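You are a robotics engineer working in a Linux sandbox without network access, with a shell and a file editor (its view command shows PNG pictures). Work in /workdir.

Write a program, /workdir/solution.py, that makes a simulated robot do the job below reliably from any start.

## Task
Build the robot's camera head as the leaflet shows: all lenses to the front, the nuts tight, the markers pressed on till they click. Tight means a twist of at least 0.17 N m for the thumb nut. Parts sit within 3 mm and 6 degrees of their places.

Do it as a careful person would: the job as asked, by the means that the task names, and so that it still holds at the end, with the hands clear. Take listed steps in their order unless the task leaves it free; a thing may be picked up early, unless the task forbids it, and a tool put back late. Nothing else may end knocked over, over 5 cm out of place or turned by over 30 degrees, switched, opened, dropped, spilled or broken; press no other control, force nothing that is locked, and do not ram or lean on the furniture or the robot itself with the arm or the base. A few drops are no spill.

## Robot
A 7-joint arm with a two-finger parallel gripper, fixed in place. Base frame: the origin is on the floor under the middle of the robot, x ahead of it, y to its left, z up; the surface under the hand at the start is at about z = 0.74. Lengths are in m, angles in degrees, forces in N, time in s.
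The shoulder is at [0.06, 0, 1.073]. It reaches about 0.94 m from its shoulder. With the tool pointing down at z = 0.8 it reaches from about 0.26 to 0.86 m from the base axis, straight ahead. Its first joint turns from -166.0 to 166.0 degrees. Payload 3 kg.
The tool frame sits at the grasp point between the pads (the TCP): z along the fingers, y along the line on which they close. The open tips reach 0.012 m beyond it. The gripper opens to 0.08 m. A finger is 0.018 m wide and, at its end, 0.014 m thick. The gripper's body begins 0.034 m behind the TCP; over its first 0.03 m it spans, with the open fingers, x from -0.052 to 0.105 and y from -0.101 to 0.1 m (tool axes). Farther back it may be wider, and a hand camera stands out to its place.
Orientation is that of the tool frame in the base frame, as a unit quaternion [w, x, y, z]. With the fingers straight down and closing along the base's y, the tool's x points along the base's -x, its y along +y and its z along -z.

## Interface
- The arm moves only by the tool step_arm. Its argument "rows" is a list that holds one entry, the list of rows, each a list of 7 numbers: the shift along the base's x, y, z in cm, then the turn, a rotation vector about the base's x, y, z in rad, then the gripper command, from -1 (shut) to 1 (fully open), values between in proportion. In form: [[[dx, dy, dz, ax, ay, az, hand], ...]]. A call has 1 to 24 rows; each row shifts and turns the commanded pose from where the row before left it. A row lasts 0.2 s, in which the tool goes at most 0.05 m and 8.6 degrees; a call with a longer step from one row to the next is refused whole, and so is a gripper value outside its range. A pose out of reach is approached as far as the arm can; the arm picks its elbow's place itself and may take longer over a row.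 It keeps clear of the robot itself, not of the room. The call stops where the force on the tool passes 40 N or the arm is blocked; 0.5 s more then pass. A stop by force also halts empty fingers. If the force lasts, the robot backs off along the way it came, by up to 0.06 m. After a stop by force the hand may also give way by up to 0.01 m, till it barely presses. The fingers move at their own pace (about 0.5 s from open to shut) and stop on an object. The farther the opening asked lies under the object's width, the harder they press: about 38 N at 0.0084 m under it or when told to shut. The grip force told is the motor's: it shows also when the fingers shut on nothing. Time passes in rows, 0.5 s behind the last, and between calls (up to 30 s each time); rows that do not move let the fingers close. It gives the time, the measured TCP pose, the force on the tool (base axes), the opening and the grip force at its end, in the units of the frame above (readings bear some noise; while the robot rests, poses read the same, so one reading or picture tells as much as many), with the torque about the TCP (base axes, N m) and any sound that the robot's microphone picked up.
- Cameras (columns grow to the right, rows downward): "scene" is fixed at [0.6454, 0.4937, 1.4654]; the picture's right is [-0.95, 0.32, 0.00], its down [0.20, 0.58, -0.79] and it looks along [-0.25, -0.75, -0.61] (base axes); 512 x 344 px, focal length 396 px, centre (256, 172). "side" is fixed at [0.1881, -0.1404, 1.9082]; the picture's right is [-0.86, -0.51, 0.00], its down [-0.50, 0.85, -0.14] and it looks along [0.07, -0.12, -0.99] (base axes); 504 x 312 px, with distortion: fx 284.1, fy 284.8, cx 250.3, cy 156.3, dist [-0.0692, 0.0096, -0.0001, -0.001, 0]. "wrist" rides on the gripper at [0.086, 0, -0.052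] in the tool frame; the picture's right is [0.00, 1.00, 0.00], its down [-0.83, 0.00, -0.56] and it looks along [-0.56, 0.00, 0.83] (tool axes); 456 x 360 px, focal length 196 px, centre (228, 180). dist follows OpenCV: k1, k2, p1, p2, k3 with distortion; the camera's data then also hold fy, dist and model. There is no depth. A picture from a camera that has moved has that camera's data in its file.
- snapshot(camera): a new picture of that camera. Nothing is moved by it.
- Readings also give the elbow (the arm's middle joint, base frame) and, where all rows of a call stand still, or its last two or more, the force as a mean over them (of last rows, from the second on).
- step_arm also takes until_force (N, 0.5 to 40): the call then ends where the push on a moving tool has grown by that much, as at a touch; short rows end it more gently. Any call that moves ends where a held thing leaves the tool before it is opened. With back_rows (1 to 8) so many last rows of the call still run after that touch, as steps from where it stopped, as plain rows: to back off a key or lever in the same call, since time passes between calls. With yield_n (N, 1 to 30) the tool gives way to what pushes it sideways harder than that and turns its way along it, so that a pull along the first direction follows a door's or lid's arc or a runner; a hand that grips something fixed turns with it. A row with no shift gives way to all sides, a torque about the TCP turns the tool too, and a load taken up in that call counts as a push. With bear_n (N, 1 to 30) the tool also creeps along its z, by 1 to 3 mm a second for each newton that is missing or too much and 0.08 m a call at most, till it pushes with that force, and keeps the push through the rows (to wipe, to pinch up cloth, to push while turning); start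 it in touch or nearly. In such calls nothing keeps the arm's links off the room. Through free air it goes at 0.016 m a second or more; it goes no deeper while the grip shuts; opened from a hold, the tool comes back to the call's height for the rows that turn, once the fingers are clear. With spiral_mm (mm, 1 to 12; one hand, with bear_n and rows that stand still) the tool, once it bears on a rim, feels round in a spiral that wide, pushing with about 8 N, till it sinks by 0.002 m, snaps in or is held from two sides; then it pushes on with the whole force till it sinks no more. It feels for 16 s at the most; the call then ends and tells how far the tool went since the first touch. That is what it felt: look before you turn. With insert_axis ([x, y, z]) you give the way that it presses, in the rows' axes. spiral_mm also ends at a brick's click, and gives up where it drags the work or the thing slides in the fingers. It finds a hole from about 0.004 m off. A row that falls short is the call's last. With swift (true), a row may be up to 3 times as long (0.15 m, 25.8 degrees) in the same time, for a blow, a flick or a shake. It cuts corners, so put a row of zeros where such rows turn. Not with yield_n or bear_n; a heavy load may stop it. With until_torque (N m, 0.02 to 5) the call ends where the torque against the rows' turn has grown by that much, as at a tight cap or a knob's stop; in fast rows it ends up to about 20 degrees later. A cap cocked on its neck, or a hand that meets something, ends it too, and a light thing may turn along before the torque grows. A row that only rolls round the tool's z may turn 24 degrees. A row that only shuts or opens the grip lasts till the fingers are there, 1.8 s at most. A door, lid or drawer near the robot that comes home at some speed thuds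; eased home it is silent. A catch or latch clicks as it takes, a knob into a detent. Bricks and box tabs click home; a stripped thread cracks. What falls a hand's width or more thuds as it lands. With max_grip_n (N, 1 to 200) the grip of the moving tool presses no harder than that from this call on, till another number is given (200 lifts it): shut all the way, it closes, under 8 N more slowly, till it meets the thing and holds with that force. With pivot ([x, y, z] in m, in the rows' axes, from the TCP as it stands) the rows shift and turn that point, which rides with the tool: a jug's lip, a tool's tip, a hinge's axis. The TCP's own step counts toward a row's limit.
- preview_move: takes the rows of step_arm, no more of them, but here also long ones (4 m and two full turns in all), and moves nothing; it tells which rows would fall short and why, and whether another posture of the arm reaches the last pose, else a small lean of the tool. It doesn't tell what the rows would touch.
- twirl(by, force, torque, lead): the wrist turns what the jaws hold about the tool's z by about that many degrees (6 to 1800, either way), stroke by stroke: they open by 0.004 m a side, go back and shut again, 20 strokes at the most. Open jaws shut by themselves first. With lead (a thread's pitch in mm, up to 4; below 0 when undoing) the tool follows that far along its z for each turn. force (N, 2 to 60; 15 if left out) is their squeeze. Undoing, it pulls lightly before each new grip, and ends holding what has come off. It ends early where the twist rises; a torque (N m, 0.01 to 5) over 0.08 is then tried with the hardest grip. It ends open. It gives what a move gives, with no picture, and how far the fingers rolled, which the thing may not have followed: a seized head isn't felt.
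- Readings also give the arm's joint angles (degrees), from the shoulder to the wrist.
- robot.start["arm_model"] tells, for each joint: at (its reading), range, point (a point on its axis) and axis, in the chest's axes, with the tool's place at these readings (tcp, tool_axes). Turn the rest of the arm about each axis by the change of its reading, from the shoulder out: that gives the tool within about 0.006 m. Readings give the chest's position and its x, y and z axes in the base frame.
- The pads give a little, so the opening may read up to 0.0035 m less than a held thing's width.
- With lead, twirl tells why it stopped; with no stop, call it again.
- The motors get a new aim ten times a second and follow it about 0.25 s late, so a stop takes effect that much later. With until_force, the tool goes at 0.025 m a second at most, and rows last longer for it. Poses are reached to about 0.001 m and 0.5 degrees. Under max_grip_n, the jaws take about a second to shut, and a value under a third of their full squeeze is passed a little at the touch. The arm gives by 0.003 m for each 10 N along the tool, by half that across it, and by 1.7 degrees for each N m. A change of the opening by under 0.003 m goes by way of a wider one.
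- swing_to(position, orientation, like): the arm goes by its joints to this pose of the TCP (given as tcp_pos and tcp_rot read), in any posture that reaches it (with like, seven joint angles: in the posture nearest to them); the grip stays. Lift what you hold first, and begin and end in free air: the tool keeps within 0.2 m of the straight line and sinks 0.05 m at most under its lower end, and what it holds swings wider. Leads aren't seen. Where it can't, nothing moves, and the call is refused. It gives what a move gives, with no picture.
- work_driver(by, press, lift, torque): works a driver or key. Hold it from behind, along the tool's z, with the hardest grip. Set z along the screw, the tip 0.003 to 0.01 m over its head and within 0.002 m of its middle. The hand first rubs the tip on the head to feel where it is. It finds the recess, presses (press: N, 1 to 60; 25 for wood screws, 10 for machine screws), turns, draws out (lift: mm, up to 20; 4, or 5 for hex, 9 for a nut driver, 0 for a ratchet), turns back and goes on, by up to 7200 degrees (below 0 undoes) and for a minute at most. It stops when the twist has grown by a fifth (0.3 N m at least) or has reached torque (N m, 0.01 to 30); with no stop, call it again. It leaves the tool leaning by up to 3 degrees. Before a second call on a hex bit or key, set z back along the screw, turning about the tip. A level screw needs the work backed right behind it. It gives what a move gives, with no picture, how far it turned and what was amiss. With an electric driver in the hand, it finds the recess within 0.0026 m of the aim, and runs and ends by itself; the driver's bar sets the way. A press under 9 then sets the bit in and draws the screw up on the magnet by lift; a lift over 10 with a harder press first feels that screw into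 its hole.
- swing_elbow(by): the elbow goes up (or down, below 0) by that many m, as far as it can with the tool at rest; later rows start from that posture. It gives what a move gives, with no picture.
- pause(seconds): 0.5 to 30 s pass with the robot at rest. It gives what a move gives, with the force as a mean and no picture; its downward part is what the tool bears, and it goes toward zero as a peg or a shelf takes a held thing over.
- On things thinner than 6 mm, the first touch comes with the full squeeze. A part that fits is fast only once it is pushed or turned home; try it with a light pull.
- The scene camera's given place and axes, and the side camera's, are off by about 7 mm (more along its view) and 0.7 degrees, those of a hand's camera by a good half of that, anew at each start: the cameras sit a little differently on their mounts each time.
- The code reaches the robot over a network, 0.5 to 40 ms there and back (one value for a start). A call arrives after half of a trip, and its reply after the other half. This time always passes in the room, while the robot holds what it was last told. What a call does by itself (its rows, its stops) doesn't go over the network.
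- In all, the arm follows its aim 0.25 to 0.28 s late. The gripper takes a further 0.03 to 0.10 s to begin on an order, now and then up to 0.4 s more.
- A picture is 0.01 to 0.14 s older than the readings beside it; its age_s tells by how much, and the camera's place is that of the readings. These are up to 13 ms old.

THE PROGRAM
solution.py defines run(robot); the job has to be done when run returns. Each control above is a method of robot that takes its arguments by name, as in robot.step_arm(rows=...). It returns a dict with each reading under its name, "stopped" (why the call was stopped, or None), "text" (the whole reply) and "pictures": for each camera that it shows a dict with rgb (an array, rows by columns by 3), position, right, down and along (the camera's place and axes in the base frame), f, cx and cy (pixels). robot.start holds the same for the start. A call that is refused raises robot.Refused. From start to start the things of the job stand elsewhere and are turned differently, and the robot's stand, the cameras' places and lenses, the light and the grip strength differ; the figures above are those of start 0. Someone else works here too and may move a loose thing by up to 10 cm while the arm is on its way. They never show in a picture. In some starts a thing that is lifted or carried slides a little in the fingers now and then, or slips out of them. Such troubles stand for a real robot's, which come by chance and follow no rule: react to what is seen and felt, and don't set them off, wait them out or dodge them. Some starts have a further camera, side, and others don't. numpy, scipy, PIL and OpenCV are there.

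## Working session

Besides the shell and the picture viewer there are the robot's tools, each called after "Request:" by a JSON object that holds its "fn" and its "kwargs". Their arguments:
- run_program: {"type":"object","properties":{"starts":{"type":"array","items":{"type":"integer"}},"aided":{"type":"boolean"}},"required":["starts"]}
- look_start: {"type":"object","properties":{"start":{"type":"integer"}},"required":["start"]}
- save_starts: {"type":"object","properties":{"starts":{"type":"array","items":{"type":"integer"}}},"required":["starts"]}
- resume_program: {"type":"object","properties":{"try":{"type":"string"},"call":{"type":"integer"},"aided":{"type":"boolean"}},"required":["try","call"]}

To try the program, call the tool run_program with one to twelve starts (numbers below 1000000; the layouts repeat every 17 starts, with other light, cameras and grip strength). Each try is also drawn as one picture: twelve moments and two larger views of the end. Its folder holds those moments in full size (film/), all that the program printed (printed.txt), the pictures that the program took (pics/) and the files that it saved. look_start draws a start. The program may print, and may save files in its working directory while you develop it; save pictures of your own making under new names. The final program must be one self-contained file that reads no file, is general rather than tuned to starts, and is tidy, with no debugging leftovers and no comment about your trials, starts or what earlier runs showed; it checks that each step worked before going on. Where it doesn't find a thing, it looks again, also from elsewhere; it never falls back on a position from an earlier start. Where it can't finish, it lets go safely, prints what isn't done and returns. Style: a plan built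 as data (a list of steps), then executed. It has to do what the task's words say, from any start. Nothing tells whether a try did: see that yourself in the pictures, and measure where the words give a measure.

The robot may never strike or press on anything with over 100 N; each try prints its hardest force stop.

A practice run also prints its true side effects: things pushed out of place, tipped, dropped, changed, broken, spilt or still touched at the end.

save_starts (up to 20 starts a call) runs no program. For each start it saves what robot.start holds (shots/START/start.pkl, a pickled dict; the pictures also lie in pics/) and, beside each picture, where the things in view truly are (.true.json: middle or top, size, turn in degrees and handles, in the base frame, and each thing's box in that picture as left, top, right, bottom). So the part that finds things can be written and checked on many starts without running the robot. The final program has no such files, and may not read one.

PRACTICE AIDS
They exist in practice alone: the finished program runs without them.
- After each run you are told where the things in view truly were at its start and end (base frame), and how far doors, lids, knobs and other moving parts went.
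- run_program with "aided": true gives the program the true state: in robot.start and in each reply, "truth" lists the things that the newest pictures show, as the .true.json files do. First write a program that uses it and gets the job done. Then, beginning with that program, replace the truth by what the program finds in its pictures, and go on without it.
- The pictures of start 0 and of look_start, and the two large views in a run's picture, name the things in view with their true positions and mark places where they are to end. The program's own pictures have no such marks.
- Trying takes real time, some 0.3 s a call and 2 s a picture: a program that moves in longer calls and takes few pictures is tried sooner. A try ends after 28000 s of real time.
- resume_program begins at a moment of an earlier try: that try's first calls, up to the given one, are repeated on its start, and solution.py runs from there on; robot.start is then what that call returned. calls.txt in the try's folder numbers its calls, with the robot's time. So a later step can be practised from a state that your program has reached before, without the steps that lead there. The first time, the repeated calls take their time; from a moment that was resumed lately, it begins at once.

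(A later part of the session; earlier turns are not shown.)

Request:
{"fn": "run_program", "kwargs": {"starts": [132,133,134,135,136,137,138,139,140,141,142,143], "aided": false}}

```text
start 132: the program ran to its end; ended at 1517 s after 580 calls; force stops 1, the hardest at 40 N; side effects: none; picture: runs/036_start132/film.png
truly, at the start (base frame, m): head base middle [0.372, 0.429, 0.793], turned -147.0 degrees; blue camera middle [0.347, 0.673, 0.756], turned 120.0 degrees; blue camera middle [0.307, 0.568, 0.756], turned -60.0 degrees; orange camera middle [0.199, 0.754, 0.757], turned -64.0 degrees; circuit board middle [0.392, 0.787, 0.751], turned -169.0 degrees; spacer middle [0.207, 0.628, 0.761], turned -168.0 degrees; spacer middle [0.056, 0.488, 0.761], turned 33.0 degrees; spacer middle [0.156, 0.348, 0.761], turned -131.0 degrees; spacer middle [0.164, 0.389, 0.761], turned 45.0 degrees; top plate middle [0.669, 0.299, 0.768], turned -49.0 degrees; depth sensor middle [0.599, 0.201, 0.753], turned -23.0 degrees; yellow lamp middle [0.594, 0.083, 0.755], turned -179.0 degrees; yellow lamp middle [0.742, 0.095, 0.755], turned -18.0 degrees; thumb nut middle [0.497, 0.328, 0.747], turned -125.0 degrees; thumb nut middle [0.38, 0.222, 0.747], turned -51.0 degrees; thumb nut middle [0.504, 0.184, 0.747], turned -46.0 degrees
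truly, at the end (base frame, m): head base middle [0.371, 0.428, 0.793], turned -147.0 degrees; blue camera middle [0.305, 0.418, 0.802], turned -148.0 degrees; blue camera middle [0.408, 0.484, 0.802], turned -147.0 degrees; orange camera middle [0.36, 0.445, 0.803], turned -148.0 degrees; circuit board middle [0.387, 0.405, 0.797], turned -147.0 degrees; spacer middle [0.48, 0.46, 0.807], turned 161.0 degrees; spacer middle [0.298, 0.343, 0.807], turned 52.0 degrees; spacer middle [0.444, 0.513, 0.807], turned -157.0 degrees; spacer middle [0.263, 0.397, 0.807], turned 12.0 degrees; top plate middle [0.371, 0.429, 0.836], turned -147.0 degrees; depth sensor middle [0.366, 0.438, 0.847], turned -147.0 degrees; yellow lamp middle [0.441, 0.475, 0.849], turned -147.0 degrees; yellow lamp middle [0.3, 0.385, 0.849], turned -148.0 degrees; thumb nut middle [0.479, 0.459, 0.841], turned -103.0 degrees; thumb nut middle [0.445, 0.513, 0.841], turned -55.0 degrees; thumb nut middle [0.298, 0.343, 0.841], turned -41.0 degrees
END at 1517 s

start 133: the program ran to its end; ended at 1457 s after 571 calls; force stops 0; side effects: none; picture: runs/036_start133/film.png
truly, at the start (base frame, m): head base middle [0.523, 0.446, 0.793], turned -36.0 degrees; blue camera middle [0.446, 0.613, 0.756], turned -42.0 degrees; blue camera middle [0.352, 0.601, 0.756], turned -122.0 degrees; orange camera middle [0.286, 0.689, 0.757], turned -117.0 degrees; circuit board middle [0.125, 0.618, 0.751], turned 20.0 degrees; spacer middle [0.203, 0.42, 0.761], turned 150.0 degrees; spacer middle [0.342, 0.788, 0.761], turned -98.0 degrees; spacer middle [0.366, 0.702, 0.761], turned 167.0 degrees; spacer middle [0.172, 0.714, 0.761], turned -166.0 degrees; top plate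 middle [0.708, 0.231, 0.768], turned -58.0 degrees; depth sensor middle [0.411, 0.341, 0.753], turned -17.0 degrees; yellow lamp middle [0.728, 0.023, 0.755], turned -5.0 degrees; yellow lamp middle [0.488, 0.241, 0.755], turned -101.0 degrees; thumb nut middle [0.426, 0.23, 0.747], turned -22.0 degrees; thumb nut middle [0.548, 0.184, 0.747], turned 118.0 degrees; thumb nut middle [0.643, 0.12, 0.747], turned -6.0 degrees
truly, at the end (base frame, m): head base middle [0.522, 0.446, 0.793], turned -37.0 degrees; blue camera middle [0.556, 0.386, 0.802], turned -37.0 degrees; blue camera middle [0.456, 0.461, 0.802], turned -36.0 degrees; orange camera middle [0.51, 0.429, 0.803], turned -37.0 degrees; circuit board middle [0.538, 0.468, 0.797], turned -37.0 degrees; spacer middle [0.416, 0.484, 0.807], turned 122.0 degrees; spacer middle [0.589, 0.356, 0.807], turned 147.0 degrees; spacer middle [0.455, 0.535, 0.807], turned 171.0 degrees; top plate middle [0.522, 0.446, 0.836], turned -37.0 degrees; depth sensor middle [0.516, 0.438, 0.847], turned -37.0 degrees; yellow lamp middle [0.589, 0.395, 0.849], turned -37.0 degrees; yellow lamp middle [0.455, 0.495, 0.849], turned -37.0 degrees; thumb nut middle [0.417, 0.484, 0.841], turned -67.0 degrees; thumb nut middle [0.59, 0.355, 0.841], turned 128.0 degrees; thumb nut middle [0.455, 0.536, 0.841], turned 3.0 degrees; thumb nut middle [0.628, 0.407, 0.841], turned -7.0 degrees
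END at 1457 s

start 134: the program ran to its end; ended at 1523 s after 570 calls; force stops 0; side effects: none; picture: runs/036_start134/film.png
truly, at the start (base frame, m): head base middle [0.519, -0.082, 0.793], turned -104.0 degrees; blue camera middle [0.482, 0.142, 0.756], turned -85.0 degrees; blue camera middle [0.571, 0.12, 0.756], turned -81.0 degrees; orange camera middle [0.555, 0.219, 0.757], turned -61.0 degrees; circuit board middle [0.474, 0.29, 0.751], turned 103.0 degrees; spacer middle [0.355, 0.317, 0.761], turned -23.0 degrees; spacer middle [0.284, 0.185, 0.761], turned 72.0 degrees; spacer middle [0.374, -0.031, 0.761], turned -7.0 degrees; spacer middle [0.282, -0.144, 0.761], turned 102.0 degrees; top plate middle [0.508, -0.377, 0.768], turned -108.0 degrees; depth sensor middle [0.304, -0.477, 0.753], turned -114.0 degrees; yellow lamp middle [0.666, -0.378, 0.755], turned 69.0 degrees; yellow lamp middle [0.401, -0.245, 0.755], turned 176.0 degrees; thumb nut middle [0.301, -0.078, 0.747], turned 64.0 degrees; thumb nut middle [0.349, -0.234, 0.747], turned -105.0 degrees; thumb nut middle [0.334, -0.368, 0.747], turned -77.0 degrees
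truly, at the end (base frame, m): head base middle [0.516, -0.084, 0.793], turned -108.0 degrees; blue camera middle [0.51, -0.018, 0.802], turned -108.0 degrees; blue camera middle [0.471, -0.135, 0.802], turned -108.0 degrees; orange camera middle [0.497, -0.079, 0.803], turned -108.0 degrees; circuit board middle [0.542, -0.093, 0.797], turned 72.0 degrees; spacer middle [0.58, 0.008, 0.807], turned -85.0 degrees; spacer middle [0.513, -0.196, 0.807], turned 37.0 degrees; spacer middle [0.519, 0.028, 0.807], turned -10.0 degrees; spacer middle [0.451, -0.177, 0.807], turned 100.0 degrees; top plate middle [0.516, -0.084, 0.836], turned -108.0 degrees; depth sensor middle [0.506, -0.08, 0.847], turned -108.0 degrees; yellow lamp middle [0.54, -0.004, 0.849], turned -108.0 degrees; yellow lamp middle [0.487, -0.163, 0.849], turned -108.0 degrees; thumb nut middle [0.512, -0.197, 0.841], turned -93.0 degrees; thumb nut middle [0.58, 0.008, 0.841], turned -88.0 degrees; thumb nut middle [0.451, -0.177, 0.841], turned -78.0 degrees
END at 1523 s

start 135: the program ran to its end; ended at 1476 s after 569 calls; force stops 0; side effects: none; picture: runs/036_start135/film.png
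truly, at the start (base frame, m): head base middle [0.583, 0.032, 0.793], turned -92.0 degrees; blue camera middle [0.504, 0.255, 0.756], turned -109.0 degrees; blue camera middle [0.671, 0.31, 0.756], turned -99.0 degrees; orange camera middle [0.636, 0.384, 0.757], turned -73.0 degrees; circuit board middle [0.531, 0.458, 0.751], turned 62.0 degrees; spacer middle [0.448, 0.352, 0.761], turned 157.0 degrees; spacer middle [0.356, 0.391, 0.761], turned 167.0 degrees; spacer middle [0.612, 0.266, 0.761], turned 80.0 degrees; spacer middle [0.448, 0.121, 0.761], turned 54.0 degrees; top plate middle [0.564, -0.3, 0.768], turned -113.0 degrees; depth sensor middle [0.389, -0.021, 0.753], turned 164.0 degrees; yellow lamp middle [0.335, -0.36, 0.755], turned -170.0 degrees; yellow lamp middle [0.676, -0.132, 0.755], turned -27.0 degrees; thumb nut middle [0.453, -0.123, 0.747], turned -76.0 degrees; thumb nut middle [0.347, -0.086, 0.747], turned -126.0 degrees; thumb nut middle [0.379, -0.256, 0.747], turned -83.0 degrees
truly, at the end (base frame, m): head base middle [0.583, 0.032, 0.793], turned -93.0 degrees; blue camera middle [0.559, 0.095, 0.802], turned -93.0 degrees; blue camera middle [0.553, -0.028, 0.802], turned -93.0 degrees; orange camera middle [0.563, 0.033, 0.803], turned -93.0 degrees; circuit board middle [0.611, 0.031, 0.797], turned -92.0 degrees; spacer middle [0.556, 0.141, 0.807], turned 123.0 degrees; spacer middle [0.545, -0.074, 0.807], turned 109.0 degrees; spacer middle [0.62, 0.138, 0.807], turned 63.0 degrees; top plate middle [0.584, 0.032, 0.836], turned -93.0 degrees; depth sensor middle [0.573, 0.032, 0.847], turned -93.0 degrees; yellow lamp middle [0.587, 0.115, 0.849], turned -93.0 degrees; yellow lamp middle [0.578, -0.053, 0.849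], turned -92.0 degrees; thumb nut middle [0.546, -0.074, 0.841], turned -97.0 degrees; thumb nut middle [0.62, 0.138, 0.841], turned -124.0 degrees; thumb nut middle [0.61, -0.078, 0.841], turned -109.0 degrees; thumb nut middle [0.556, 0.141, 0.841], turned 49.0 degrees
END at 1476 s

start 136: the program ran to its end; ended at 1513 s after 594 calls; force stops 0; side effects: none; picture: runs/036_start136/film.png
truly, at the start (base frame, m): head base middle [0.41, -0.297, 0.793], turned -135.0 degrees; blue camera middle [0.52, -0.13, 0.756], turned -45.0 degrees; blue camera middle [0.589, -0.166, 0.756], turned -124.0 degrees; orange camera middle [0.766, -0.184, 0.757], turned -101.0 degrees; circuit board middle [0.48, 0.038, 0.751], turned 162.0 degrees; spacer middle [0.3, -0.264, 0.761], turned -115.0 degrees; spacer middle [0.5, -0.401, 0.761], turned 124.0 degrees; spacer middle [0.543, -0.197, 0.761], turned -118.0 degrees; spacer middle [0.308, -0.21, 0.761], turned 134.0 degrees; top plate middle [0.235, -0.539, 0.768], turned -125.0 degrees; depth sensor middle [0.107, -0.312, 0.753], turned -103.0 degrees; yellow lamp middle [0.238, -0.395, 0.755], turned 144.0 degrees; yellow lamp middle [0.121, -0.664, 0.755], turned 117.0 degrees; thumb nut middle [0.239, -0.209, 0.747], turned 134.0 degrees; thumb nut middle [0.188, -0.443, 0.747], turned -99.0 degrees; thumb nut middle [0.138, -0.498, 0.747], turned -158.0 degrees
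truly, at the end (base frame, m): head base middle [0.409, -0.296, 0.793], turned -135.0 degrees; blue camera middle [0.346, -0.321, 0.802], turned -135.0 degrees; blue camera middle [0.434, -0.233, 0.802], turned -136.0 degrees; orange camera middle [0.395, -0.282, 0.803], turned -135.0 degrees; spacer middle [0.309, -0.349, 0.807], turned -100.0 degrees; spacer middle [0.463, -0.198, 0.807], turned 132.0 degrees; spacer middle [0.355, -0.395, 0.807], turned -13.0 degrees; spacer middle [0.508, -0.244, 0.807], turned 167.0 degrees; top plate middle [0.409, -0.296, 0.836], turned -135.0 degrees; depth sensor middle [0.401, -0.288, 0.847], turned -135.0 degrees; yellow lamp middle [0.348, -0.354, 0.849], turned -134.0 degrees; yellow lamp middle [0.467, -0.236, 0.849], turned -135.0 degrees; thumb nut middle [0.355, -0.395, 0.841], turned 110.0 degrees; thumb nut middle [0.464, -0.198, 0.841], turned -28.0 degrees; thumb nut middle [0.31, -0.349, 0.841], turned -166.0 degrees; thumb nut middle [0.509, -0.243, 0.841], turned -72.0 degrees
END at 1513 s

start 137: the program ran to its end; ended at 1553 s after 600 calls; force stops 0; side effects: none; picture: runs/036_start137/film.png
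truly, at the start (base frame, m): head base middle [0.534, 0.01, 0.793], turned 168.0 degrees; blue camera middle [0.565, 0.148, 0.756], turned -64.0 degrees; blue camera middle [0.53, 0.245, 0.756], turned -69.0 degrees; orange camera middle [0.625, 0.322, 0.757], turned 42.0 degrees; circuit board middle [0.333, 0.206, 0.751], turned 119.0 degrees; spacer middle [0.348, 0.313, 0.761], turned 132.0 degrees; spacer middle [0.499, 0.357, 0.761], turned 164.0 degrees; spacer middle [0.509, 0.143, 0.761], turned 87.0 degrees; spacer middle [0.674, 0.162, 0.761], turned -146.0 degrees; top plate middle [0.613, -0.293, 0.768], turned -107.0 degrees; depth sensor middle [0.569, -0.497, 0.753], turned -24.0 degrees; yellow lamp middle [0.384, -0.352, 0.755], turned -176.0 degrees; yellow lamp middle [0.365, -0.432, 0.755], turned -112.0 degrees; thumb nut middle [0.427, -0.127, 0.747], turned 124.0 degrees; thumb nut middle [0.417, -0.215, 0.747], turned -80.0 degrees; thumb nut middle [0.421, -0.292, 0.747], turned -75.0 degrees
truly, at the end (base frame, m): head base middle [0.533, 0.01, 0.793], turned 167.0 degrees; blue camera middle [0.478, 0.05, 0.802], turned 167.0 degrees; blue camera middle [0.6, 0.023, 0.802], turned 167.0 degrees; orange camera middle [0.537, 0.03, 0.803], turned 168.0 degrees; circuit board middle [0.527, -0.017, 0.797], turned 168.0 degrees; spacer middle [0.421, 0.002, 0.807], turned -19.0 degrees; spacer middle [0.631, -0.045, 0.807], turned 119.0 degrees; spacer middle [0.434, 0.065, 0.807], turned -169.0 degrees; spacer middle [0.645, 0.018, 0.807], turned -157.0 degrees; top plate middle [0.532, 0.01, 0.836], turned 167.0 degrees; depth sensor middle [0.534, 0.02, 0.847], turned 167.0 degrees; yellow lamp middle [0.614, -0.007, 0.849],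 turned 168.0 degrees; yellow lamp middle [0.45, 0.029, 0.849], turned 167.0 degrees; thumb nut middle [0.631, -0.045, 0.841], turned 148.0 degrees; thumb nut middle [0.645, 0.018, 0.841], turned -70.0 degrees; thumb nut middle [0.42, 0.003, 0.841], turned -46.0 degrees
END at 1553 s

start 138: the program ran to its end; ended at 1377 s after 526 calls; force stops 0; side effects: none; picture: runs/036_start138/film.png
truly, at the start (base frame, m): head base middle [0.442, 0.537, 0.793], turned -32.0 degrees; blue camera middle [0.328, 0.69, 0.756], turned -50.0 degrees; blue camera middle [0.269, 0.754, 0.756], turned -79.0 degrees; orange camera middle [0.212, 0.841, 0.757], turned -20.0 degrees; circuit board middle [0.031, 0.765, 0.751], turned 87.0 degrees; spacer middle [0.129, 0.455, 0.761], turned 87.0 degrees; spacer middle [0.285, 0.505, 0.761], turned -62.0 degrees; spacer middle [0.179, 0.428, 0.761], turned 51.0 degrees; spacer middle [0.063, 0.585, 0.761], turned -20.0 degrees; top plate middle [0.644, 0.332, 0.768], turned -56.0 degrees; depth sensor middle [0.327, 0.391, 0.753], turned -173.0 degrees; yellow lamp middle [0.578, 0.058, 0.755], turned -28.0 degrees; yellow lamp middle [0.423, 0.313, 0.755], turned -66.0 degrees; thumb nut middle [0.353, 0.306, 0.747], turned -100.0 degrees; thumb nut middle [0.507, 0.304, 0.747], turned 31.0 degrees; thumb nut middle [0.536, 0.255, 0.747], turned -62.0 degrees
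truly, at the end (base frame, m): head base middle [0.441, 0.536, 0.793], turned -33.0 degrees; blue camera middle [0.478, 0.48, 0.802], turned -33.0 degrees; blue camera middle [0.374, 0.548, 0.802], turned -33.0 degrees; orange camera middle [0.429, 0.519, 0.803], turned -33.0 degrees; circuit board middle [0.456, 0.56, 0.797], turned -33.0 degrees; spacer middle [0.367, 0.622, 0.807], turned 74.0 degrees; spacer middle [0.514, 0.451, 0.807], turned -50.0 degrees; spacer middle [0.333, 0.568, 0.807], turned 34.0 degrees; spacer middle [0.548, 0.505, 0.807], turned -144.0 degrees; top plate middle [0.44, 0.537, 0.836], turned -33.0 degrees; depth sensor middle [0.435, 0.528, 0.847], turned -33.0 degrees; yellow lamp middle [0.51, 0.49, 0.849], turned -34.0 degrees; yellow lamp middle [0.369, 0.581, 0.849], turned -33.0 degrees; thumb nut middle [0.367, 0.622, 0.841], turned -111.0 degrees; thumb nut middle [0.549, 0.505, 0.841], turned -10.0 degrees; thumb nut middle [0.514, 0.451, 0.841], turned -73.0 degrees
END at 1377 s

start 139: the program ran to its end; ended at 1525 s after 574 calls; force stops 0; side effects: none; picture: runs/036_start139/film.png
truly, at the start (base frame, m): head base middle [0.481, 0.376, 0.793], turned 37.0 degrees; blue camera middle [0.413, 0.508, 0.756], turned 19.0 degrees; blue camera middle [0.284, 0.615, 0.756], turned -106.0 degrees; orange camera middle [0.42, 0.656, 0.757], turned -71.0 degrees; circuit board middle [0.183, 0.649, 0.751], turned 3.0 degrees; spacer middle [0.293, 0.303, 0.761], turned -148.0 degrees; spacer middle [0.477, 0.579, 0.761], turned -161.0 degrees; spacer middle [0.15, 0.49, 0.761], turned -125.0 degrees; spacer middle [0.477, 0.706, 0.761], turned 79.0 degrees; top plate middle [0.779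, 0.227, 0.768], turned -54.0 degrees; depth sensor middle [0.595, 0.261, 0.753], turned -34.0 degrees; yellow lamp middle [0.563, 0.059, 0.755], turned 50.0 degrees; yellow lamp middle [0.763, 0.106, 0.755], turned -23.0 degrees; thumb nut middle [0.459, 0.159, 0.747], turned -25.0 degrees; thumb nut middle [0.523, 0.13, 0.747], turned -13.0 degrees; thumb nut middle [0.534, 0.21, 0.747], turned -80.0 degrees
truly, at the end (base frame, m): head base middle [0.481, 0.373, 0.793], turned 37.0 degrees; blue camera middle [0.448, 0.314, 0.802], turned 38.0 degrees; blue camera middle [0.546, 0.389, 0.802], turned 37.0 degrees; orange camera middle [0.493, 0.358, 0.803], turned 37.0 degrees; circuit board middle [0.464, 0.396, 0.797], turned 38.0 degrees; spacer middle [0.415, 0.282, 0.807], turned -141.0 degrees; spacer middle [0.586, 0.413, 0.807], turned -165.0 degrees; spacer middle [0.376, 0.333, 0.807], turned -177.0 degrees; spacer middle [0.547, 0.464, 0.807], turned 148.0 degrees; top plate middle [0.481, 0.373, 0.836], turned 37.0 degrees; depth sensor middle [0.487, 0.364, 0.847], turned 38.0 degrees; yellow lamp middle [0.416, 0.321, 0.849], turned 37.0 degrees; yellow lamp middle [0.548, 0.423, 0.849], turned 37.0 degrees; thumb nut middle [0.547, 0.464, 0.841], turned -25.0 degrees; thumb nut middle [0.414, 0.282, 0.841], turned -11.0 degrees; thumb nut middle [0.586, 0.413, 0.841], turned -48.0 degrees
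END at 1525 s

start 140: the program ran to its end; ended at 1698 s after 628 calls; force stops 0; side effects: none; picture: runs/036_start140/film.png
truly, at the start (base frame, m): head base middle [0.487, 0.016, 0.793], turned 177.0 degrees; blue camera middle [0.604, 0.165, 0.756], turned -66.0 degrees; blue camera middle [0.621, 0.334, 0.756], turned 117.0 degrees; orange camera middle [0.564, 0.44, 0.757], turned -78.0 degrees; circuit board middle [0.516, 0.315, 0.751], turned -86.0 degrees; spacer middle [0.334, 0.17, 0.761], turned 148.0 degrees; spacer middle [0.72, 0.363, 0.761], turned -147.0 degrees; spacer middle [0.451, 0.125, 0.761], turned -158.0 degrees; spacer middle [0.4, 0.535, 0.761], turned 53.0 degrees; top plate middle [0.584, -0.246, 0.768], turned -84.0 degrees; depth sensor middle [0.312, 0.005, 0.753], turned 78.0 degrees; yellow lamp middle [0.342, -0.126, 0.755], turned 114.0 degrees; yellow lamp middle [0.422, -0.294, 0.755], turned 168.0 degrees; thumb nut middle [0.407, -0.095, 0.747], turned -92.0 degrees; thumb nut middle [0.468, -0.152, 0.747], turned -58.0 degrees; thumb nut middle [0.339, -0.173, 0.747], turned -74.0 degrees
truly, at the end (base frame, m): head base middle [0.487, 0.015, 0.793], turned 178.0 degrees; blue camera middle [0.427, 0.044, 0.802], turned 178.0 degrees; blue camera middle [0.551, 0.039, 0.802], turned 178.0 degrees; orange camera middle [0.489, 0.034, 0.803], turned 178.0 degrees; circuit board middle [0.486, -0.013, 0.797], turned -2.0 degrees; spacer middle [0.593, -0.022, 0.807], turned 109.0 degrees; spacer middle [0.596, 0.043, 0.807], turned -177.0 degrees; spacer middle [0.378, -0.013, 0.807], turned -40.0 degrees; spacer middle [0.381, 0.051, 0.807], turned -10.0 degrees; top plate middle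 [0.487, 0.014, 0.836], turned 177.0 degrees; depth sensor middle [0.488, 0.026, 0.847], turned 178.0 degrees; yellow lamp middle [0.403, 0.02, 0.849], turned 177.0 degrees; yellow lamp middle [0.571, 0.012, 0.849], turned 178.0 degrees; thumb nut middle [0.381, 0.051, 0.841], turned -95.0 degrees; thumb nut middle [0.594, -0.022, 0.841], turned -24.0 degrees; thumb nut middle [0.378, -0.013, 0.841], turned -98.0 degrees
END at 1698 s

start 141: the program ran to its end; ended at 1543 s after 619 calls; force stops 0; side effects: none; picture: runs/036_start141/film.png
truly, at the start (base frame, m): head base middle [0.541, 0.379, 0.793], turned -46.0 degrees; blue camera middle [0.375, 0.506, 0.756], turned -58.0 degrees; blue camera middle [0.482, 0.577, 0.756], turned -94.0 degrees; orange camera middle [0.281, 0.545, 0.757], turned -10.0 degrees; circuit board middle [0.275, 0.713, 0.751], turned 49.0 degrees; spacer middle [0.176, 0.426, 0.761], turned 74.0 degrees; spacer middle [0.318, 0.588, 0.761], turned 44.0 degrees; spacer middle [0.568, 0.509, 0.761], turned -85.0 degrees; spacer middle [0.476, 0.24, 0.761], turned -140.0 degrees; top plate middle [0.818, 0.179, 0.768], turned -39.0 degrees; depth sensor middle [0.803, -0.023, 0.753], turned 141.0 degrees; yellow lamp middle [0.497, 0.153, 0.755], turned -64.0 degrees; yellow lamp middle [0.557, 0.185, 0.755], turned -12.0 degrees; thumb nut middle [0.527, 0.221, 0.747], turned -22.0 degrees; thumb nut middle [0.654, 0.174, 0.747], turned -12.0 degrees; thumb nut middle [0.642, 0.066, 0.747], turned -10.0 degrees
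truly, at the end (base frame, m): head base middle [0.539, 0.377, 0.793], turned -45.0 degrees; blue camera middle [0.476, 0.401, 0.802], turned -45.0 degrees; blue camera middle [0.563, 0.315, 0.802], turned -45.0 degrees; orange camera middle [0.525, 0.363, 0.803], turned -45.0 degrees; circuit board middle [0.558, 0.396, 0.797], turned -45.0 degrees; spacer middle [0.485, 0.475, 0.807], turned 44.0 degrees; spacer middle [0.593, 0.278, 0.807], turned 12.0 degrees; spacer middle [0.44, 0.43, 0.807], turned -125.0 degrees; top plate middle [0.538, 0.377, 0.836], turned -45.0 degrees; depth sensor middle [0.529, 0.369, 0.847], turned -45.0 degrees; yellow lamp middle [0.477, 0.435, 0.849], turned -45.0 degrees; yellow lamp middle [0.596, 0.316, 0.849], turned -44.0 degrees; thumb nut middle [0.638, 0.324, 0.841], turned -92.0 degrees; thumb nut middle [0.439, 0.43, 0.841], turned -46.0 degrees; thumb nut middle [0.593, 0.278, 0.841], turned -56.0 degrees; thumb nut middle [0.484, 0.476, 0.841], turned -7.0 degrees
END at 1543 s

start 142: the program ran to its end; ended at 1918 s after 739 calls; force stops 0; side effects: none; picture: runs/036_start142/film.png
truly, at the start (base frame, m): head base middle [0.601, 0.408, 0.793], turned -128.0 degrees; blue camera middle [0.546, 0.595, 0.756], turned 120.0 degrees; blue camera middle [0.519, 0.494, 0.756], turned -43.0 degrees; orange camera middle [0.478, 0.731, 0.757], turned -69.0 degrees; circuit board middle [0.214, 0.57, 0.751], turned -124.0 degrees; spacer middle [0.287, 0.531, 0.761], turned -89.0 degrees; spacer middle [0.367, 0.711, 0.761], turned -32.0 degrees; spacer middle [0.4, 0.663, 0.761], turned 100.0 degrees; spacer middle [0.373, 0.515, 0.761], turned -130.0 degrees; top plate middle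 [0.861, 0.205, 0.768], turned -49.0 degrees; depth sensor middle [0.459, 0.244, 0.753], turned -44.0 degrees; yellow lamp middle [0.72, -0.047, 0.755], turned -165.0 degrees; yellow lamp middle [0.761, 0.372, 0.755], turned 163.0 degrees; thumb nut middle [0.645, 0.22, 0.747], turned 61.0 degrees; thumb nut middle [0.563, 0.153, 0.747], turned 66.0 degrees; thumb nut middle [0.727, 0.104, 0.747], turned -32.0 degrees
truly, at the end (base frame, m): head base middle [0.6, 0.407, 0.793], turned -128.0 degrees; blue camera middle [0.541, 0.374, 0.802], turned -128.0 degrees; blue camera middle [0.618, 0.472, 0.802], turned -128.0 degrees; orange camera middle [0.585, 0.419, 0.803], turned -128.0 degrees; circuit board middle [0.622, 0.389, 0.797], turned -129.0 degrees; spacer middle [0.559, 0.302, 0.807], turned -118.0 degrees; spacer middle [0.508, 0.342, 0.807], turned -56.0 degrees; spacer middle [0.692, 0.472, 0.807], turned 75.0 degrees; top plate middle [0.6, 0.407, 0.836], turned -128.0 degrees; depth sensor middle [0.592, 0.414, 0.847], turned -128.0 degrees; yellow lamp middle [0.651, 0.474, 0.849], turned -128.0 degrees; yellow lamp middle [0.547, 0.342, 0.849], turned -128.0 degrees; thumb nut middle [0.558, 0.302, 0.841], turned 38.0 degrees; thumb nut middle [0.642, 0.511, 0.841], turned 64.0 degrees; thumb nut middle [0.508, 0.342, 0.841], turned -78.0 degrees; thumb nut middle [0.692, 0.471, 0.841], turned -52.0 degrees
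END at 1918 s

start 143: the program ran to its end; ended at 1490 s after 543 calls; force stops 0; side effects: none; picture: runs/036_start143/film.png
truly, at the start (base frame, m): head base middle [0.501, 0.398, 0.793], turned 149.0 degrees; blue camera middle [0.413, 0.588, 0.756], turned -43.0 degrees; blue camera middle [0.372, 0.621, 0.756], turned -37.0 degrees; orange camera middle [0.324, 0.682, 0.757], turned 68.0 degrees; circuit board middle [0.261, 0.769, 0.751], turned -5.0 degrees; spacer middle [0.422, 0.687, 0.761], turned -48.0 degrees; spacer middle [0.304, 0.485, 0.769], turned 172.0 degrees; spacer middle [0.22, 0.388, 0.761], turned -67.0 degrees; spacer middle [0.213, 0.664, 0.761], turned 43.0 degrees; top plate middle [0.742, 0.198, 0.768], turned -58.0 degrees; depth sensor middle [0.34, 0.248, 0.753], turned 125.0 degrees; yellow lamp middle [0.487, 0.209, 0.755], turned -18.0 degrees; yellow lamp middle [0.571, 0.149, 0.755], turned -97.0 degrees; thumb nut middle [0.535, 0.192, 0.747], turned -60.0 degrees; thumb nut middle [0.474, 0.151, 0.747], turned -21.0 degrees; thumb nut middle [0.555, 0.022, 0.747], turned -63.0 degrees
truly, at the end (base frame, m): head base middle [0.5, 0.397, 0.793], turned 150.0 degrees; blue camera middle [0.46, 0.452, 0.802], turned 150.0 degrees; blue camera middle [0.567, 0.389, 0.802], turned 150.0 degrees; orange camera middle [0.51, 0.414, 0.803], turned 149.0 degrees; circuit board middle [0.485, 0.373, 0.797], turned -30.0 degrees; spacer middle [0.577, 0.315, 0.807], turned -81.0 degrees; spacer middle [0.391, 0.424, 0.807], turned -173.0 degrees; spacer middle [0.423, 0.479, 0.807], turned -83.0 degrees; spacer middle [0.61, 0.37, 0.807], turned 28.0 degrees; top plate middle [0.5, 0.397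, 0.836], turned 149.0 degrees; depth sensor middle [0.506, 0.406, 0.847], turned 149.0 degrees; yellow lamp middle [0.574, 0.355, 0.849], turned 149.0 degrees; yellow lamp middle [0.429, 0.442, 0.849], turned 149.0 degrees; thumb nut middle [0.39, 0.425, 0.841], turned -145.0 degrees; thumb nut middle [0.577, 0.315, 0.841], turned -32.0 degrees; thumb nut middle [0.609, 0.37, 0.841], turned -76.0 degrees
END at 1490 s
```

```bash
cd /workdir; for s in 132 133 134 135 136 137 138 139 140 141 142 143; do echo "=== $s"; grep -nE "MISHAP|BUG|passed its limit|HOLD CHANGED|NOTICE|DETOUR|REFUSED|thud" runs/036_start$s/log.txt | cut -c1-170; done; ls runs/036_start132 runs/036_start132/film | grep -v "look_\|step_"
```

```text
=== 132
76: 105  185.4   DETOUR circuit board cost 35 2.0s lean 19/18 w 32 to r0
122: 182  308.2   CALL step_arm {} | stops so far: 1, the hardest at 40 N stopped in row 1: the force on the tool passed its limit at 40 N (the readings are from after th
=== 133
213: 326  805.1   NOTICE True 0.5s
=== 134
360: 524 1408.5   DETOUR lamp cost 37 13.1s lean 30/30 w 22 to r0
=== 135
353: 517 1359.0   DETOUR lamp cost 30 5.4s lean 0/0 w 25 to r0
=== 136
359: 550 1419.5   DETOUR lamp cost 19 3.0s lean 0/0 w 22 to r0
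=== 137
68:  96  172.8   CALL step_arm {} | heard: thud stopped in row 6: the held thing left the tool F [0.1, -0.2, 0.3] T [0.0, -0.03, -0.02] z 887.2 w 0.1
69:  96  175.3 MISHAP the fingers have shut on nothing
82: 127  235.1   HOLD CHANGED [38] 0.1s [8.4 -0.2 30.6|-165.9 -0.2 90.2]
256: 377 1028.9 MISHAP the fingers have shut on nothing
=== 138
=== 139
=== 140
345: 527 1474.4   DETOUR depth sensor cost 69 14.7s lean 30/30 w 24 to r0
=== 141
208: 299  743.2 MISHAP the fingers have shut on nothing
217: 318  784.5   DETOUR thumb nut cost 33 2.0s lean 20/52 w 24 to r0
302: 489 1307.8   HOLD CHANGED [103] 0.1s [-0.4 -5.4 63.1|179.7 -4.9 90.0]
317: 509 1334.5   HOLD CHANGED [108] 1.4s [-1.0 -19.2 62.0|-179.8 -18.0 89.9]
364: 575 1452.8   DETOUR lamp cost 18 3.3s lean 0/0 w 22 to r0
=== 142
52:  64  116.5 MISHAP the fingers have shut on nothing
92: 134  240.6 MISHAP the fingers have shut on nothing
312: 491 1346.9   HOLD CHANGED [102] 0.1s [-0.3 4.2 63.6|179.1 4.1 89.6]
339: 520 1392.0   DETOUR depth sensor cost 49 12.1s lean 0/0 w 24 to r0
344: 533 1431.6   HOLD CHANGED [112] 0.1s [-1.4 -0.2 26.2|-180.0 0.4 0.7]
385: 598 1560.6 MISHAP the fingers have shut on nothing
394: 623 1614.4   DETOUR lamp cost 71 6.6s lean 19/20 w 22 to r2
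406: 651 1696.2   DETOUR lamp cost 38 0.1s lean 39/32 w 22 to r1
419: 684 1793.3   DETOUR lamp cost 38 0.1s lean 20/52 w 22 to r0
=== 143
runs/036_start132:
calls.pkl
calls.txt
film
film.png
log.txt
pics
printed.txt
solution.py

runs/036_start132/film:
00_0s.png
01_45s.png
02_98s.png
03_141s.png
04_196s.png
05_282s.png
06_350s.png
07_553s.png
08_876s.png
09_1130s.png
10_1322s.png
11_1517s.png
```

```bash
cd /workdir && sed -n 112,135p runs/036_start132/log.txt | cut -c1-330; cat > dev/ends.py <<'E'
"""ends.py RUNPREFIX : the wrist view in which the finished head is seen, for each try"""
import sys,glob,cv2,numpy as np,os
ims=[]
for d in sorted(glob.glob('runs/%s_start*'%sys.argv[1])):
    P=sorted(glob.glob(d+'/pics/*wrist.png')); im=cv2.imread(P[int(sys.argv[2]) if len(sys.argv)>2 else -2]); im=im[10:290,48:408].copy()
    cv2.putText(im,d.split('start')[1],(5,22),0,.7,(0,0,255),2); ims.append(im)
ims+=[ims[0]*0]*(-len(ims)%4); cv2.imwrite('v/a.png',np.vstack([np.hstack(ims[i:i+4]) for i in range(0,len(ims),4)]))
E
ls runs/036_start132/pics | tail -4; python dev/ends.py 036
```

```text
 169  287.3   hold [44] 0.0s [-1.5 0.4 36.4|179.9 0.2 89.6]
 169  287.3   match base [44] q 0.77 e 158 d [-0.0 -0.5 0.0|0.0 0.0 -0.0]
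 172  294.1   CALL step_arm {'until_force': 4} | stopped in row 6: TOUCH F [-0.2, -0.2, 0.3] T [-0.01, 0.04, 0.03] z 823.8 w 13.5
 172  295.9   lower short 1.17 F [-0.2, -0.2, 0.3] off [-0.6 -0.7 1.2|-0.2 0.1 -0.0]
 175  298.5   match base [45] q 0.73 e 123 d [0.1 0.1 0.0|0.0 0.0 -0.0]
 175  298.5   match spacer [45] q 0.97 e 70 d [-0.7 -0.6 0.0|0.0 0.0 0.0]
 175  298.5 PRINT done: back left spacer
 175  298.5 STEP 8 front right spacer
 175  298.5   route spacer cost 3 0.0s lean 0/0 w 15 to r0
 179  305.3   match spacer [46] q 0.96 e 84 d [-0.1 0.1 0.0|0.0 0.0 0.0]
 182  308.2   CALL step_arm {} | stops so far: 1, the hardest at 40 N stopped in row 1: the force on the tool passed its limit at 40 N (the readings are from after the stop) F [0.4, -0.4, 0.4] T [0.03, 0.01, -0.02] z 776.8 w 13.7
 183  309.0   match spacer [47] q 0.92 e 61 d [-0.6 -0.7 0.0|0.0 0.0 0.0]
 184  310.4   picked spacer w 13.7 local [0.1 0.1 36.5|179.9 0.1 90.4]
 188  314.6   hold [48] 0.0s [0.1 0.1 36.5|179.9 0.1 90.4]
 188  314.6   match base [48] q 0.82 e 106 d [-0.2 0.1 0.0|0.0 0.0 0.0]
 190  316.0   CALL step_arm {'until_force': 4} | stops so far: 1, the hardest at 40 N stopped in row 9: TOUCH F [0.3, -0.3, -0.6] T [0.02, 0.02, -0.01] z 871.0 w 13.2
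 190  318.3   lower short 48.27 F [0.3, -0.3, -0.6] off [-0.3 0.0 48.3|-0.0 -0.2 -0.0]
 191  318.3   CALL step_arm {'bear_n': 8, 'spiral_mm': 4} | the tool went since the first touch: [-0.0008, 0.0006, 0.0] stops so far: 1, the hardest at 40 N stopped in row 8: it sank and bears again, or is held from two sides F [1.4, 0.3, -0.7] T [-0.01, 0.0, -0.03] z 822.8 w 13.2
 192  327.8   CALL step_arm {'until_force': 4} | stops so far: 1, the hardest at 40 N stopped in row 2: TOUCH F [0.7, 0.4, 0.6] T [-0.01, 0.02, 0.0] z 822.8 w 13.2
 192  328.8   lower short 0.07 F [0.7, 0.4, 0.6] off [0.2 -0.5 0.1|-0.2 0.1 -0.2]
 195  331.4   match base [49] q 0.81 e 110 d [0.1 0.4 0.0|0.0 0.0 -0.0]
 195  331.4   match spacer [49] q 0.96 e 71 d [0.6 -0.2 0.0|0.0 0.0 0.0]
 195  331.4 PRINT done: front right spacer
 195  331.4 STEP 9 back right spacer
630_wrist.json
630_wrist.png
633_wrist.json
633_wrist.png
```

View /workdir/v/a.png

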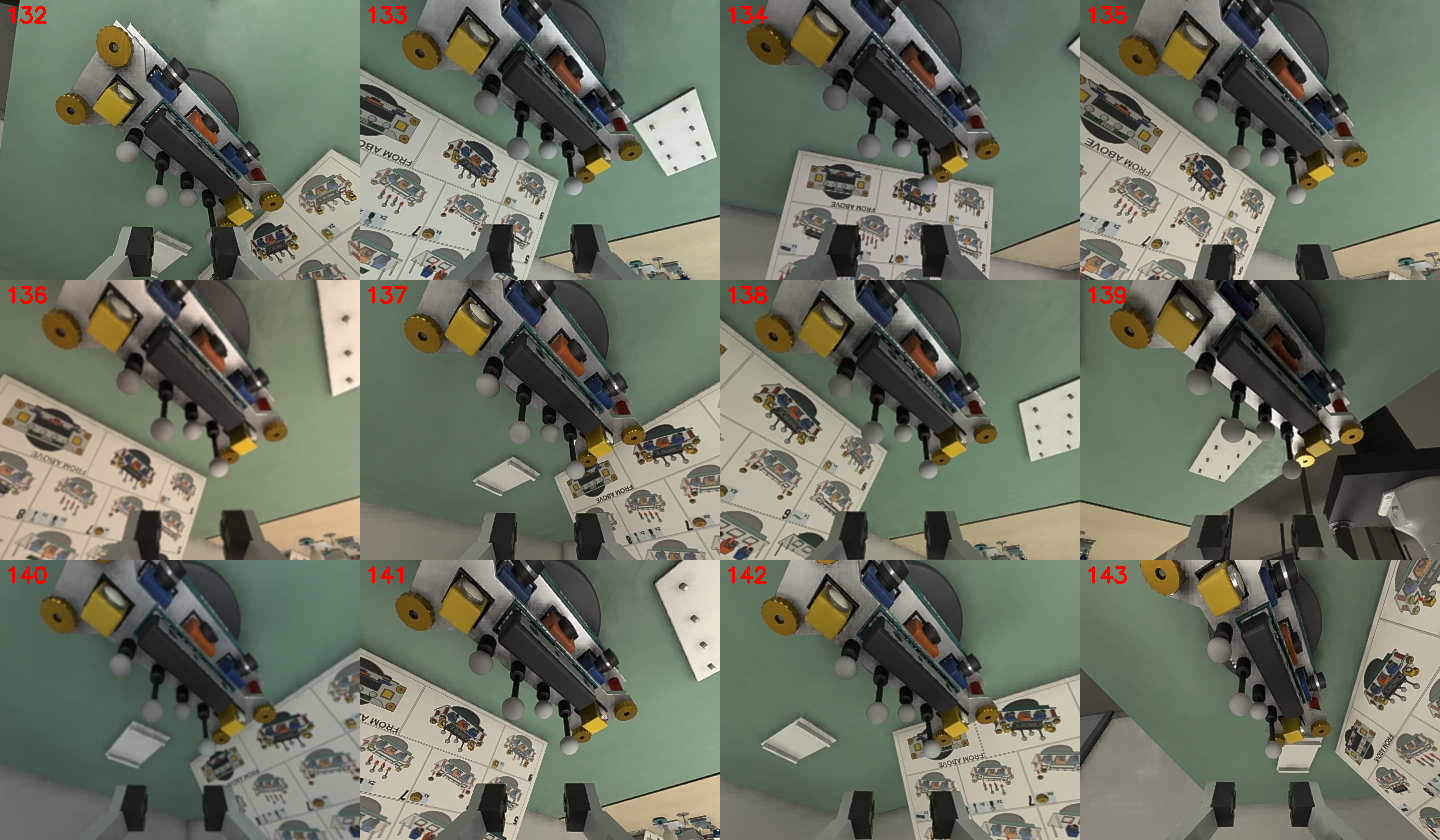

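```bash
cd /workdir && for s in 132 133 134 135 136 137 138 139 140 141 142 143; do f=runs/036_start$s/log.txt; echo "$s snaps $(grep -c 'heard: snap' $f) pop $(grep -c 'pop' $f) crack $(grep -c crack $f) tight $(grep 'withstands True' $f | sed 's/.*, \([0-9.]*, [0-9.]*\)\]/(\1)/' | tr '\n' ' ')"; done; ls dev | tr '\n' ' '; grep -l "class Fake\|dry" dev/*.py
```

```text
132 snaps 4 pop 0 crack 0 tight (0.29, 0.0)  326  804.8   withstands True [-0.04, 0.12, 0.14, 0.13, 0.16, 0.14, 0.2, 0.2, 0.23, -0.01] (0.25, 0.01)  400 1186.6   withstands True [0.01, 0.11, 0.13, 0.16, 0.24, 0.25, -0.02] 
133 snaps 4 pop 0 crack 0 tight  265  571.4   withstands True [0.01, -0.06, 0.05, 0.02, 0.03, 0.04, 0.04, 0.05, 0.03, 0.04, 0.07, 0.1, 0.06, 0.12, 0.1, 0.2, 0.18, 0.23, 0.23, -0.01]  322  796.6   withstands True [-0.12, -0.06, -0.06, 0.17, 0.24, 0.33, -0.01]  373  996.9   withstands True [-0.03, 0.1, 0.1, 0.15, 0.19, 0.13, 0.19, 0.19, 0.19, 0.0, 0.11, 0.1, 0.01, 0.07, -0.04, -0.08, 0.05, 0.21, 0.2, 0.26, -0.02]  424 1202.3   withstands True [-0.01, 0.02, 0.02, -0.04, -0.06, 0.01, -0.02, 0.01, -0.01, 0.02, 0.01, 0.05, 0.07, 0.07, 0.11, 0.12, 0.18, 0.18, 0.13, 0.24, 0.27, -0.01] 
134 snaps 4 pop 0 crack 0 tight (0.23, 0.02) (0.29, 0.01) (0.29, 0.0) (0.28, 0.01) 
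135 snaps 4 pop 0 crack 0 tight (0.25, 0.02)  312  764.5   withstands True [-0.01, -0.03, -0.03, 0.02, 0.03, -0.01, 0.04, 0.03, 0.06, 0.05, 0.06, 0.12, 0.06, 0.08, 0.14, 0.19, 0.16, 0.2, 0.3, -0.03] (0.33, 0.02)  391 1146.1   withstands True [0.03, 0.13, 0.14, 0.25, 0.23, -0.01] 
136 snaps 4 pop 0 crack 0 tight  280  588.6   withstands True [0.0, 0.01, -0.02, -0.05, -0.01, 0.05, 0.03, 0.02, 0.04, 0.04, 0.08, 0.05, 0.05, 0.08, 0.12, 0.13, 0.07, 0.11, 0.18, 0.26, -0.01]  324  780.3   withstands True [-0.01, 0.02, 0.05, -0.01, -0.02, 0.03, 0.05, 0.06, 0.06, 0.02, 0.08, 0.04, 0.13, 0.16, 0.18, 0.29, -0.03] (0.27, 0.0)  400 1158.4   withstands True [0.02, 0.06, 0.1, 0.14, 0.18, 0.15, 0.24, 0.28, -0.02] 
137 snaps 4 pop 0 crack 0 tight (0.22, 0.01) (0.25, 0.02)  367 1013.8   withstands True [0.0, 0.1, 0.19, 0.07, 0.23, 0.2, -0.03] (0.25, 0.0) 
138 snaps 4 pop 0 crack 0 tight (0.28, 0.0)  295  747.1   withstands True [0.0, 0.14, 0.16, 0.15, 0.2, 0.32, -0.01] (0.21, 0.0) (0.26, 0.01) 
139 snaps 4 pop 0 crack 0 tight  280  600.3   withstands True [0.0, 0.08, 0.08, 0.07, 0.08, 0.16, 0.15, 0.15, 0.16, 0.15, 0.14, 0.11, 0.01, 0.04, 0.04, -0.01, -0.07, 0.13, 0.16, 0.18, 0.27, -0.02] (0.29, 0.03)  376 1060.0   withstands True [0.01, 0.09, 0.08, 0.01, 0.08, 0.09, 0.16, 0.16, 0.22, 0.25, -0.01] (0.32, 0.03) 
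140 snaps 4 pop 0 crack 0 tight (0.24, 0.01) (0.3, 0.0)  395 1162.0   withstands True [-0.01, 0.06, 0.26, 0.35, -0.02]  443 1353.9   withstands True [0.01, 0.06, 0.03, 0.03, -0.02, 0.02, 0.02, 0.04, 0.0, 0.03, 0.09, 0.08, 0.11, 0.12, 0.15, 0.13, 0.2, 0.22, 0.28, -0.01] 
141 snaps 5 pop 1 crack 0 tight  249  541.2   withstands True [-0.01, 0.09, 0.09, 0.01, 0.08, 0.1, 0.2, 0.2, 0.21, 0.22, -0.02]  289  727.1   withstands True [-0.02, 0.06, 0.03, 0.07, 0.08, 0.12, 0.08, 0.18, 0.11, 0.2, 0.13, 0.15, 0.28, -0.03] (0.23, 0.01) (0.28, 0.0) 
142 snaps 4 pop 0 crack 0 tight (0.24, 0.01)  351  883.2   withstands True [0.05, 0.13, 0.12, 0.16, 0.22, 0.18, 0.26, -0.01]  398 1085.7   withstands True [-0.02, 0.02, 0.01, 0.07, 0.06, 0.06, 0.03, 0.05, 0.07, 0.07, 0.09, 0.11, 0.15, 0.27, 0.15, 0.15, 0.24, 0.34, -0.02]  442 1272.3   withstands True [-0.02, 0.0, 0.0, 0.01, -0.01, 0.02, 0.02, 0.03, 0.06, 0.07, 0.1, 0.11, 0.14, 0.17, 0.17, 0.25, 0.19, -0.04] 
143 snaps 4 pop 0 crack 0 tight (0.33, 0.04)  294  742.4   withstands True [0.04, 0.07, 0.1, 0.04, 0.09, 0.19, 0.14, 0.15, 0.22, 0.19, 0.3, -0.02]  351 1013.9   withstands True [-0.02, 0.23, 0.21, -0.02]  390 1212.0   withstands True [-0.01, 0.09, 0.1, 0.09, 0.13, 0.17, 0.13, 0.25, 0.24, -0.01] 
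C005.npy P005.npy build.py cal.pkl cal1.py cal2.py cl.py colours.pkl crop.py dbg.py ds.py e1.py e2.py e3.py e4.py e5.py e_arm_old.py ed.py ends.py fl.py hc.py kin.py leaf.py lib.py m1.py m2.py m3.py m4.py m5.py m6.py p.sh pm.py rl.py s1.py s2.py s3.py sh.py show.py t1.py t10.py t11.py t12.py t13.py t14.py t15.py t16.py t17.py t2.py t20.py t21.py t22.py t23.py t24.py t25.py t26.py t27.py t28.py t29.py t3.py t30.py t31.py t32.py t33.py t34.py t35.py t4.py t40.py t41.py t42.py t43.py t44.py t45.py t46.py t47.py t48.py t49.py t5.py t50.py t51.py t52.py t53.py t54.py t55.py t56.py t57.py t58.py t59.py t6.py t7.py t8.py t9.py tools.py top.py trace.py u1.py x1.py x2.py x3.py x4.py x5.py xlib.py 
```

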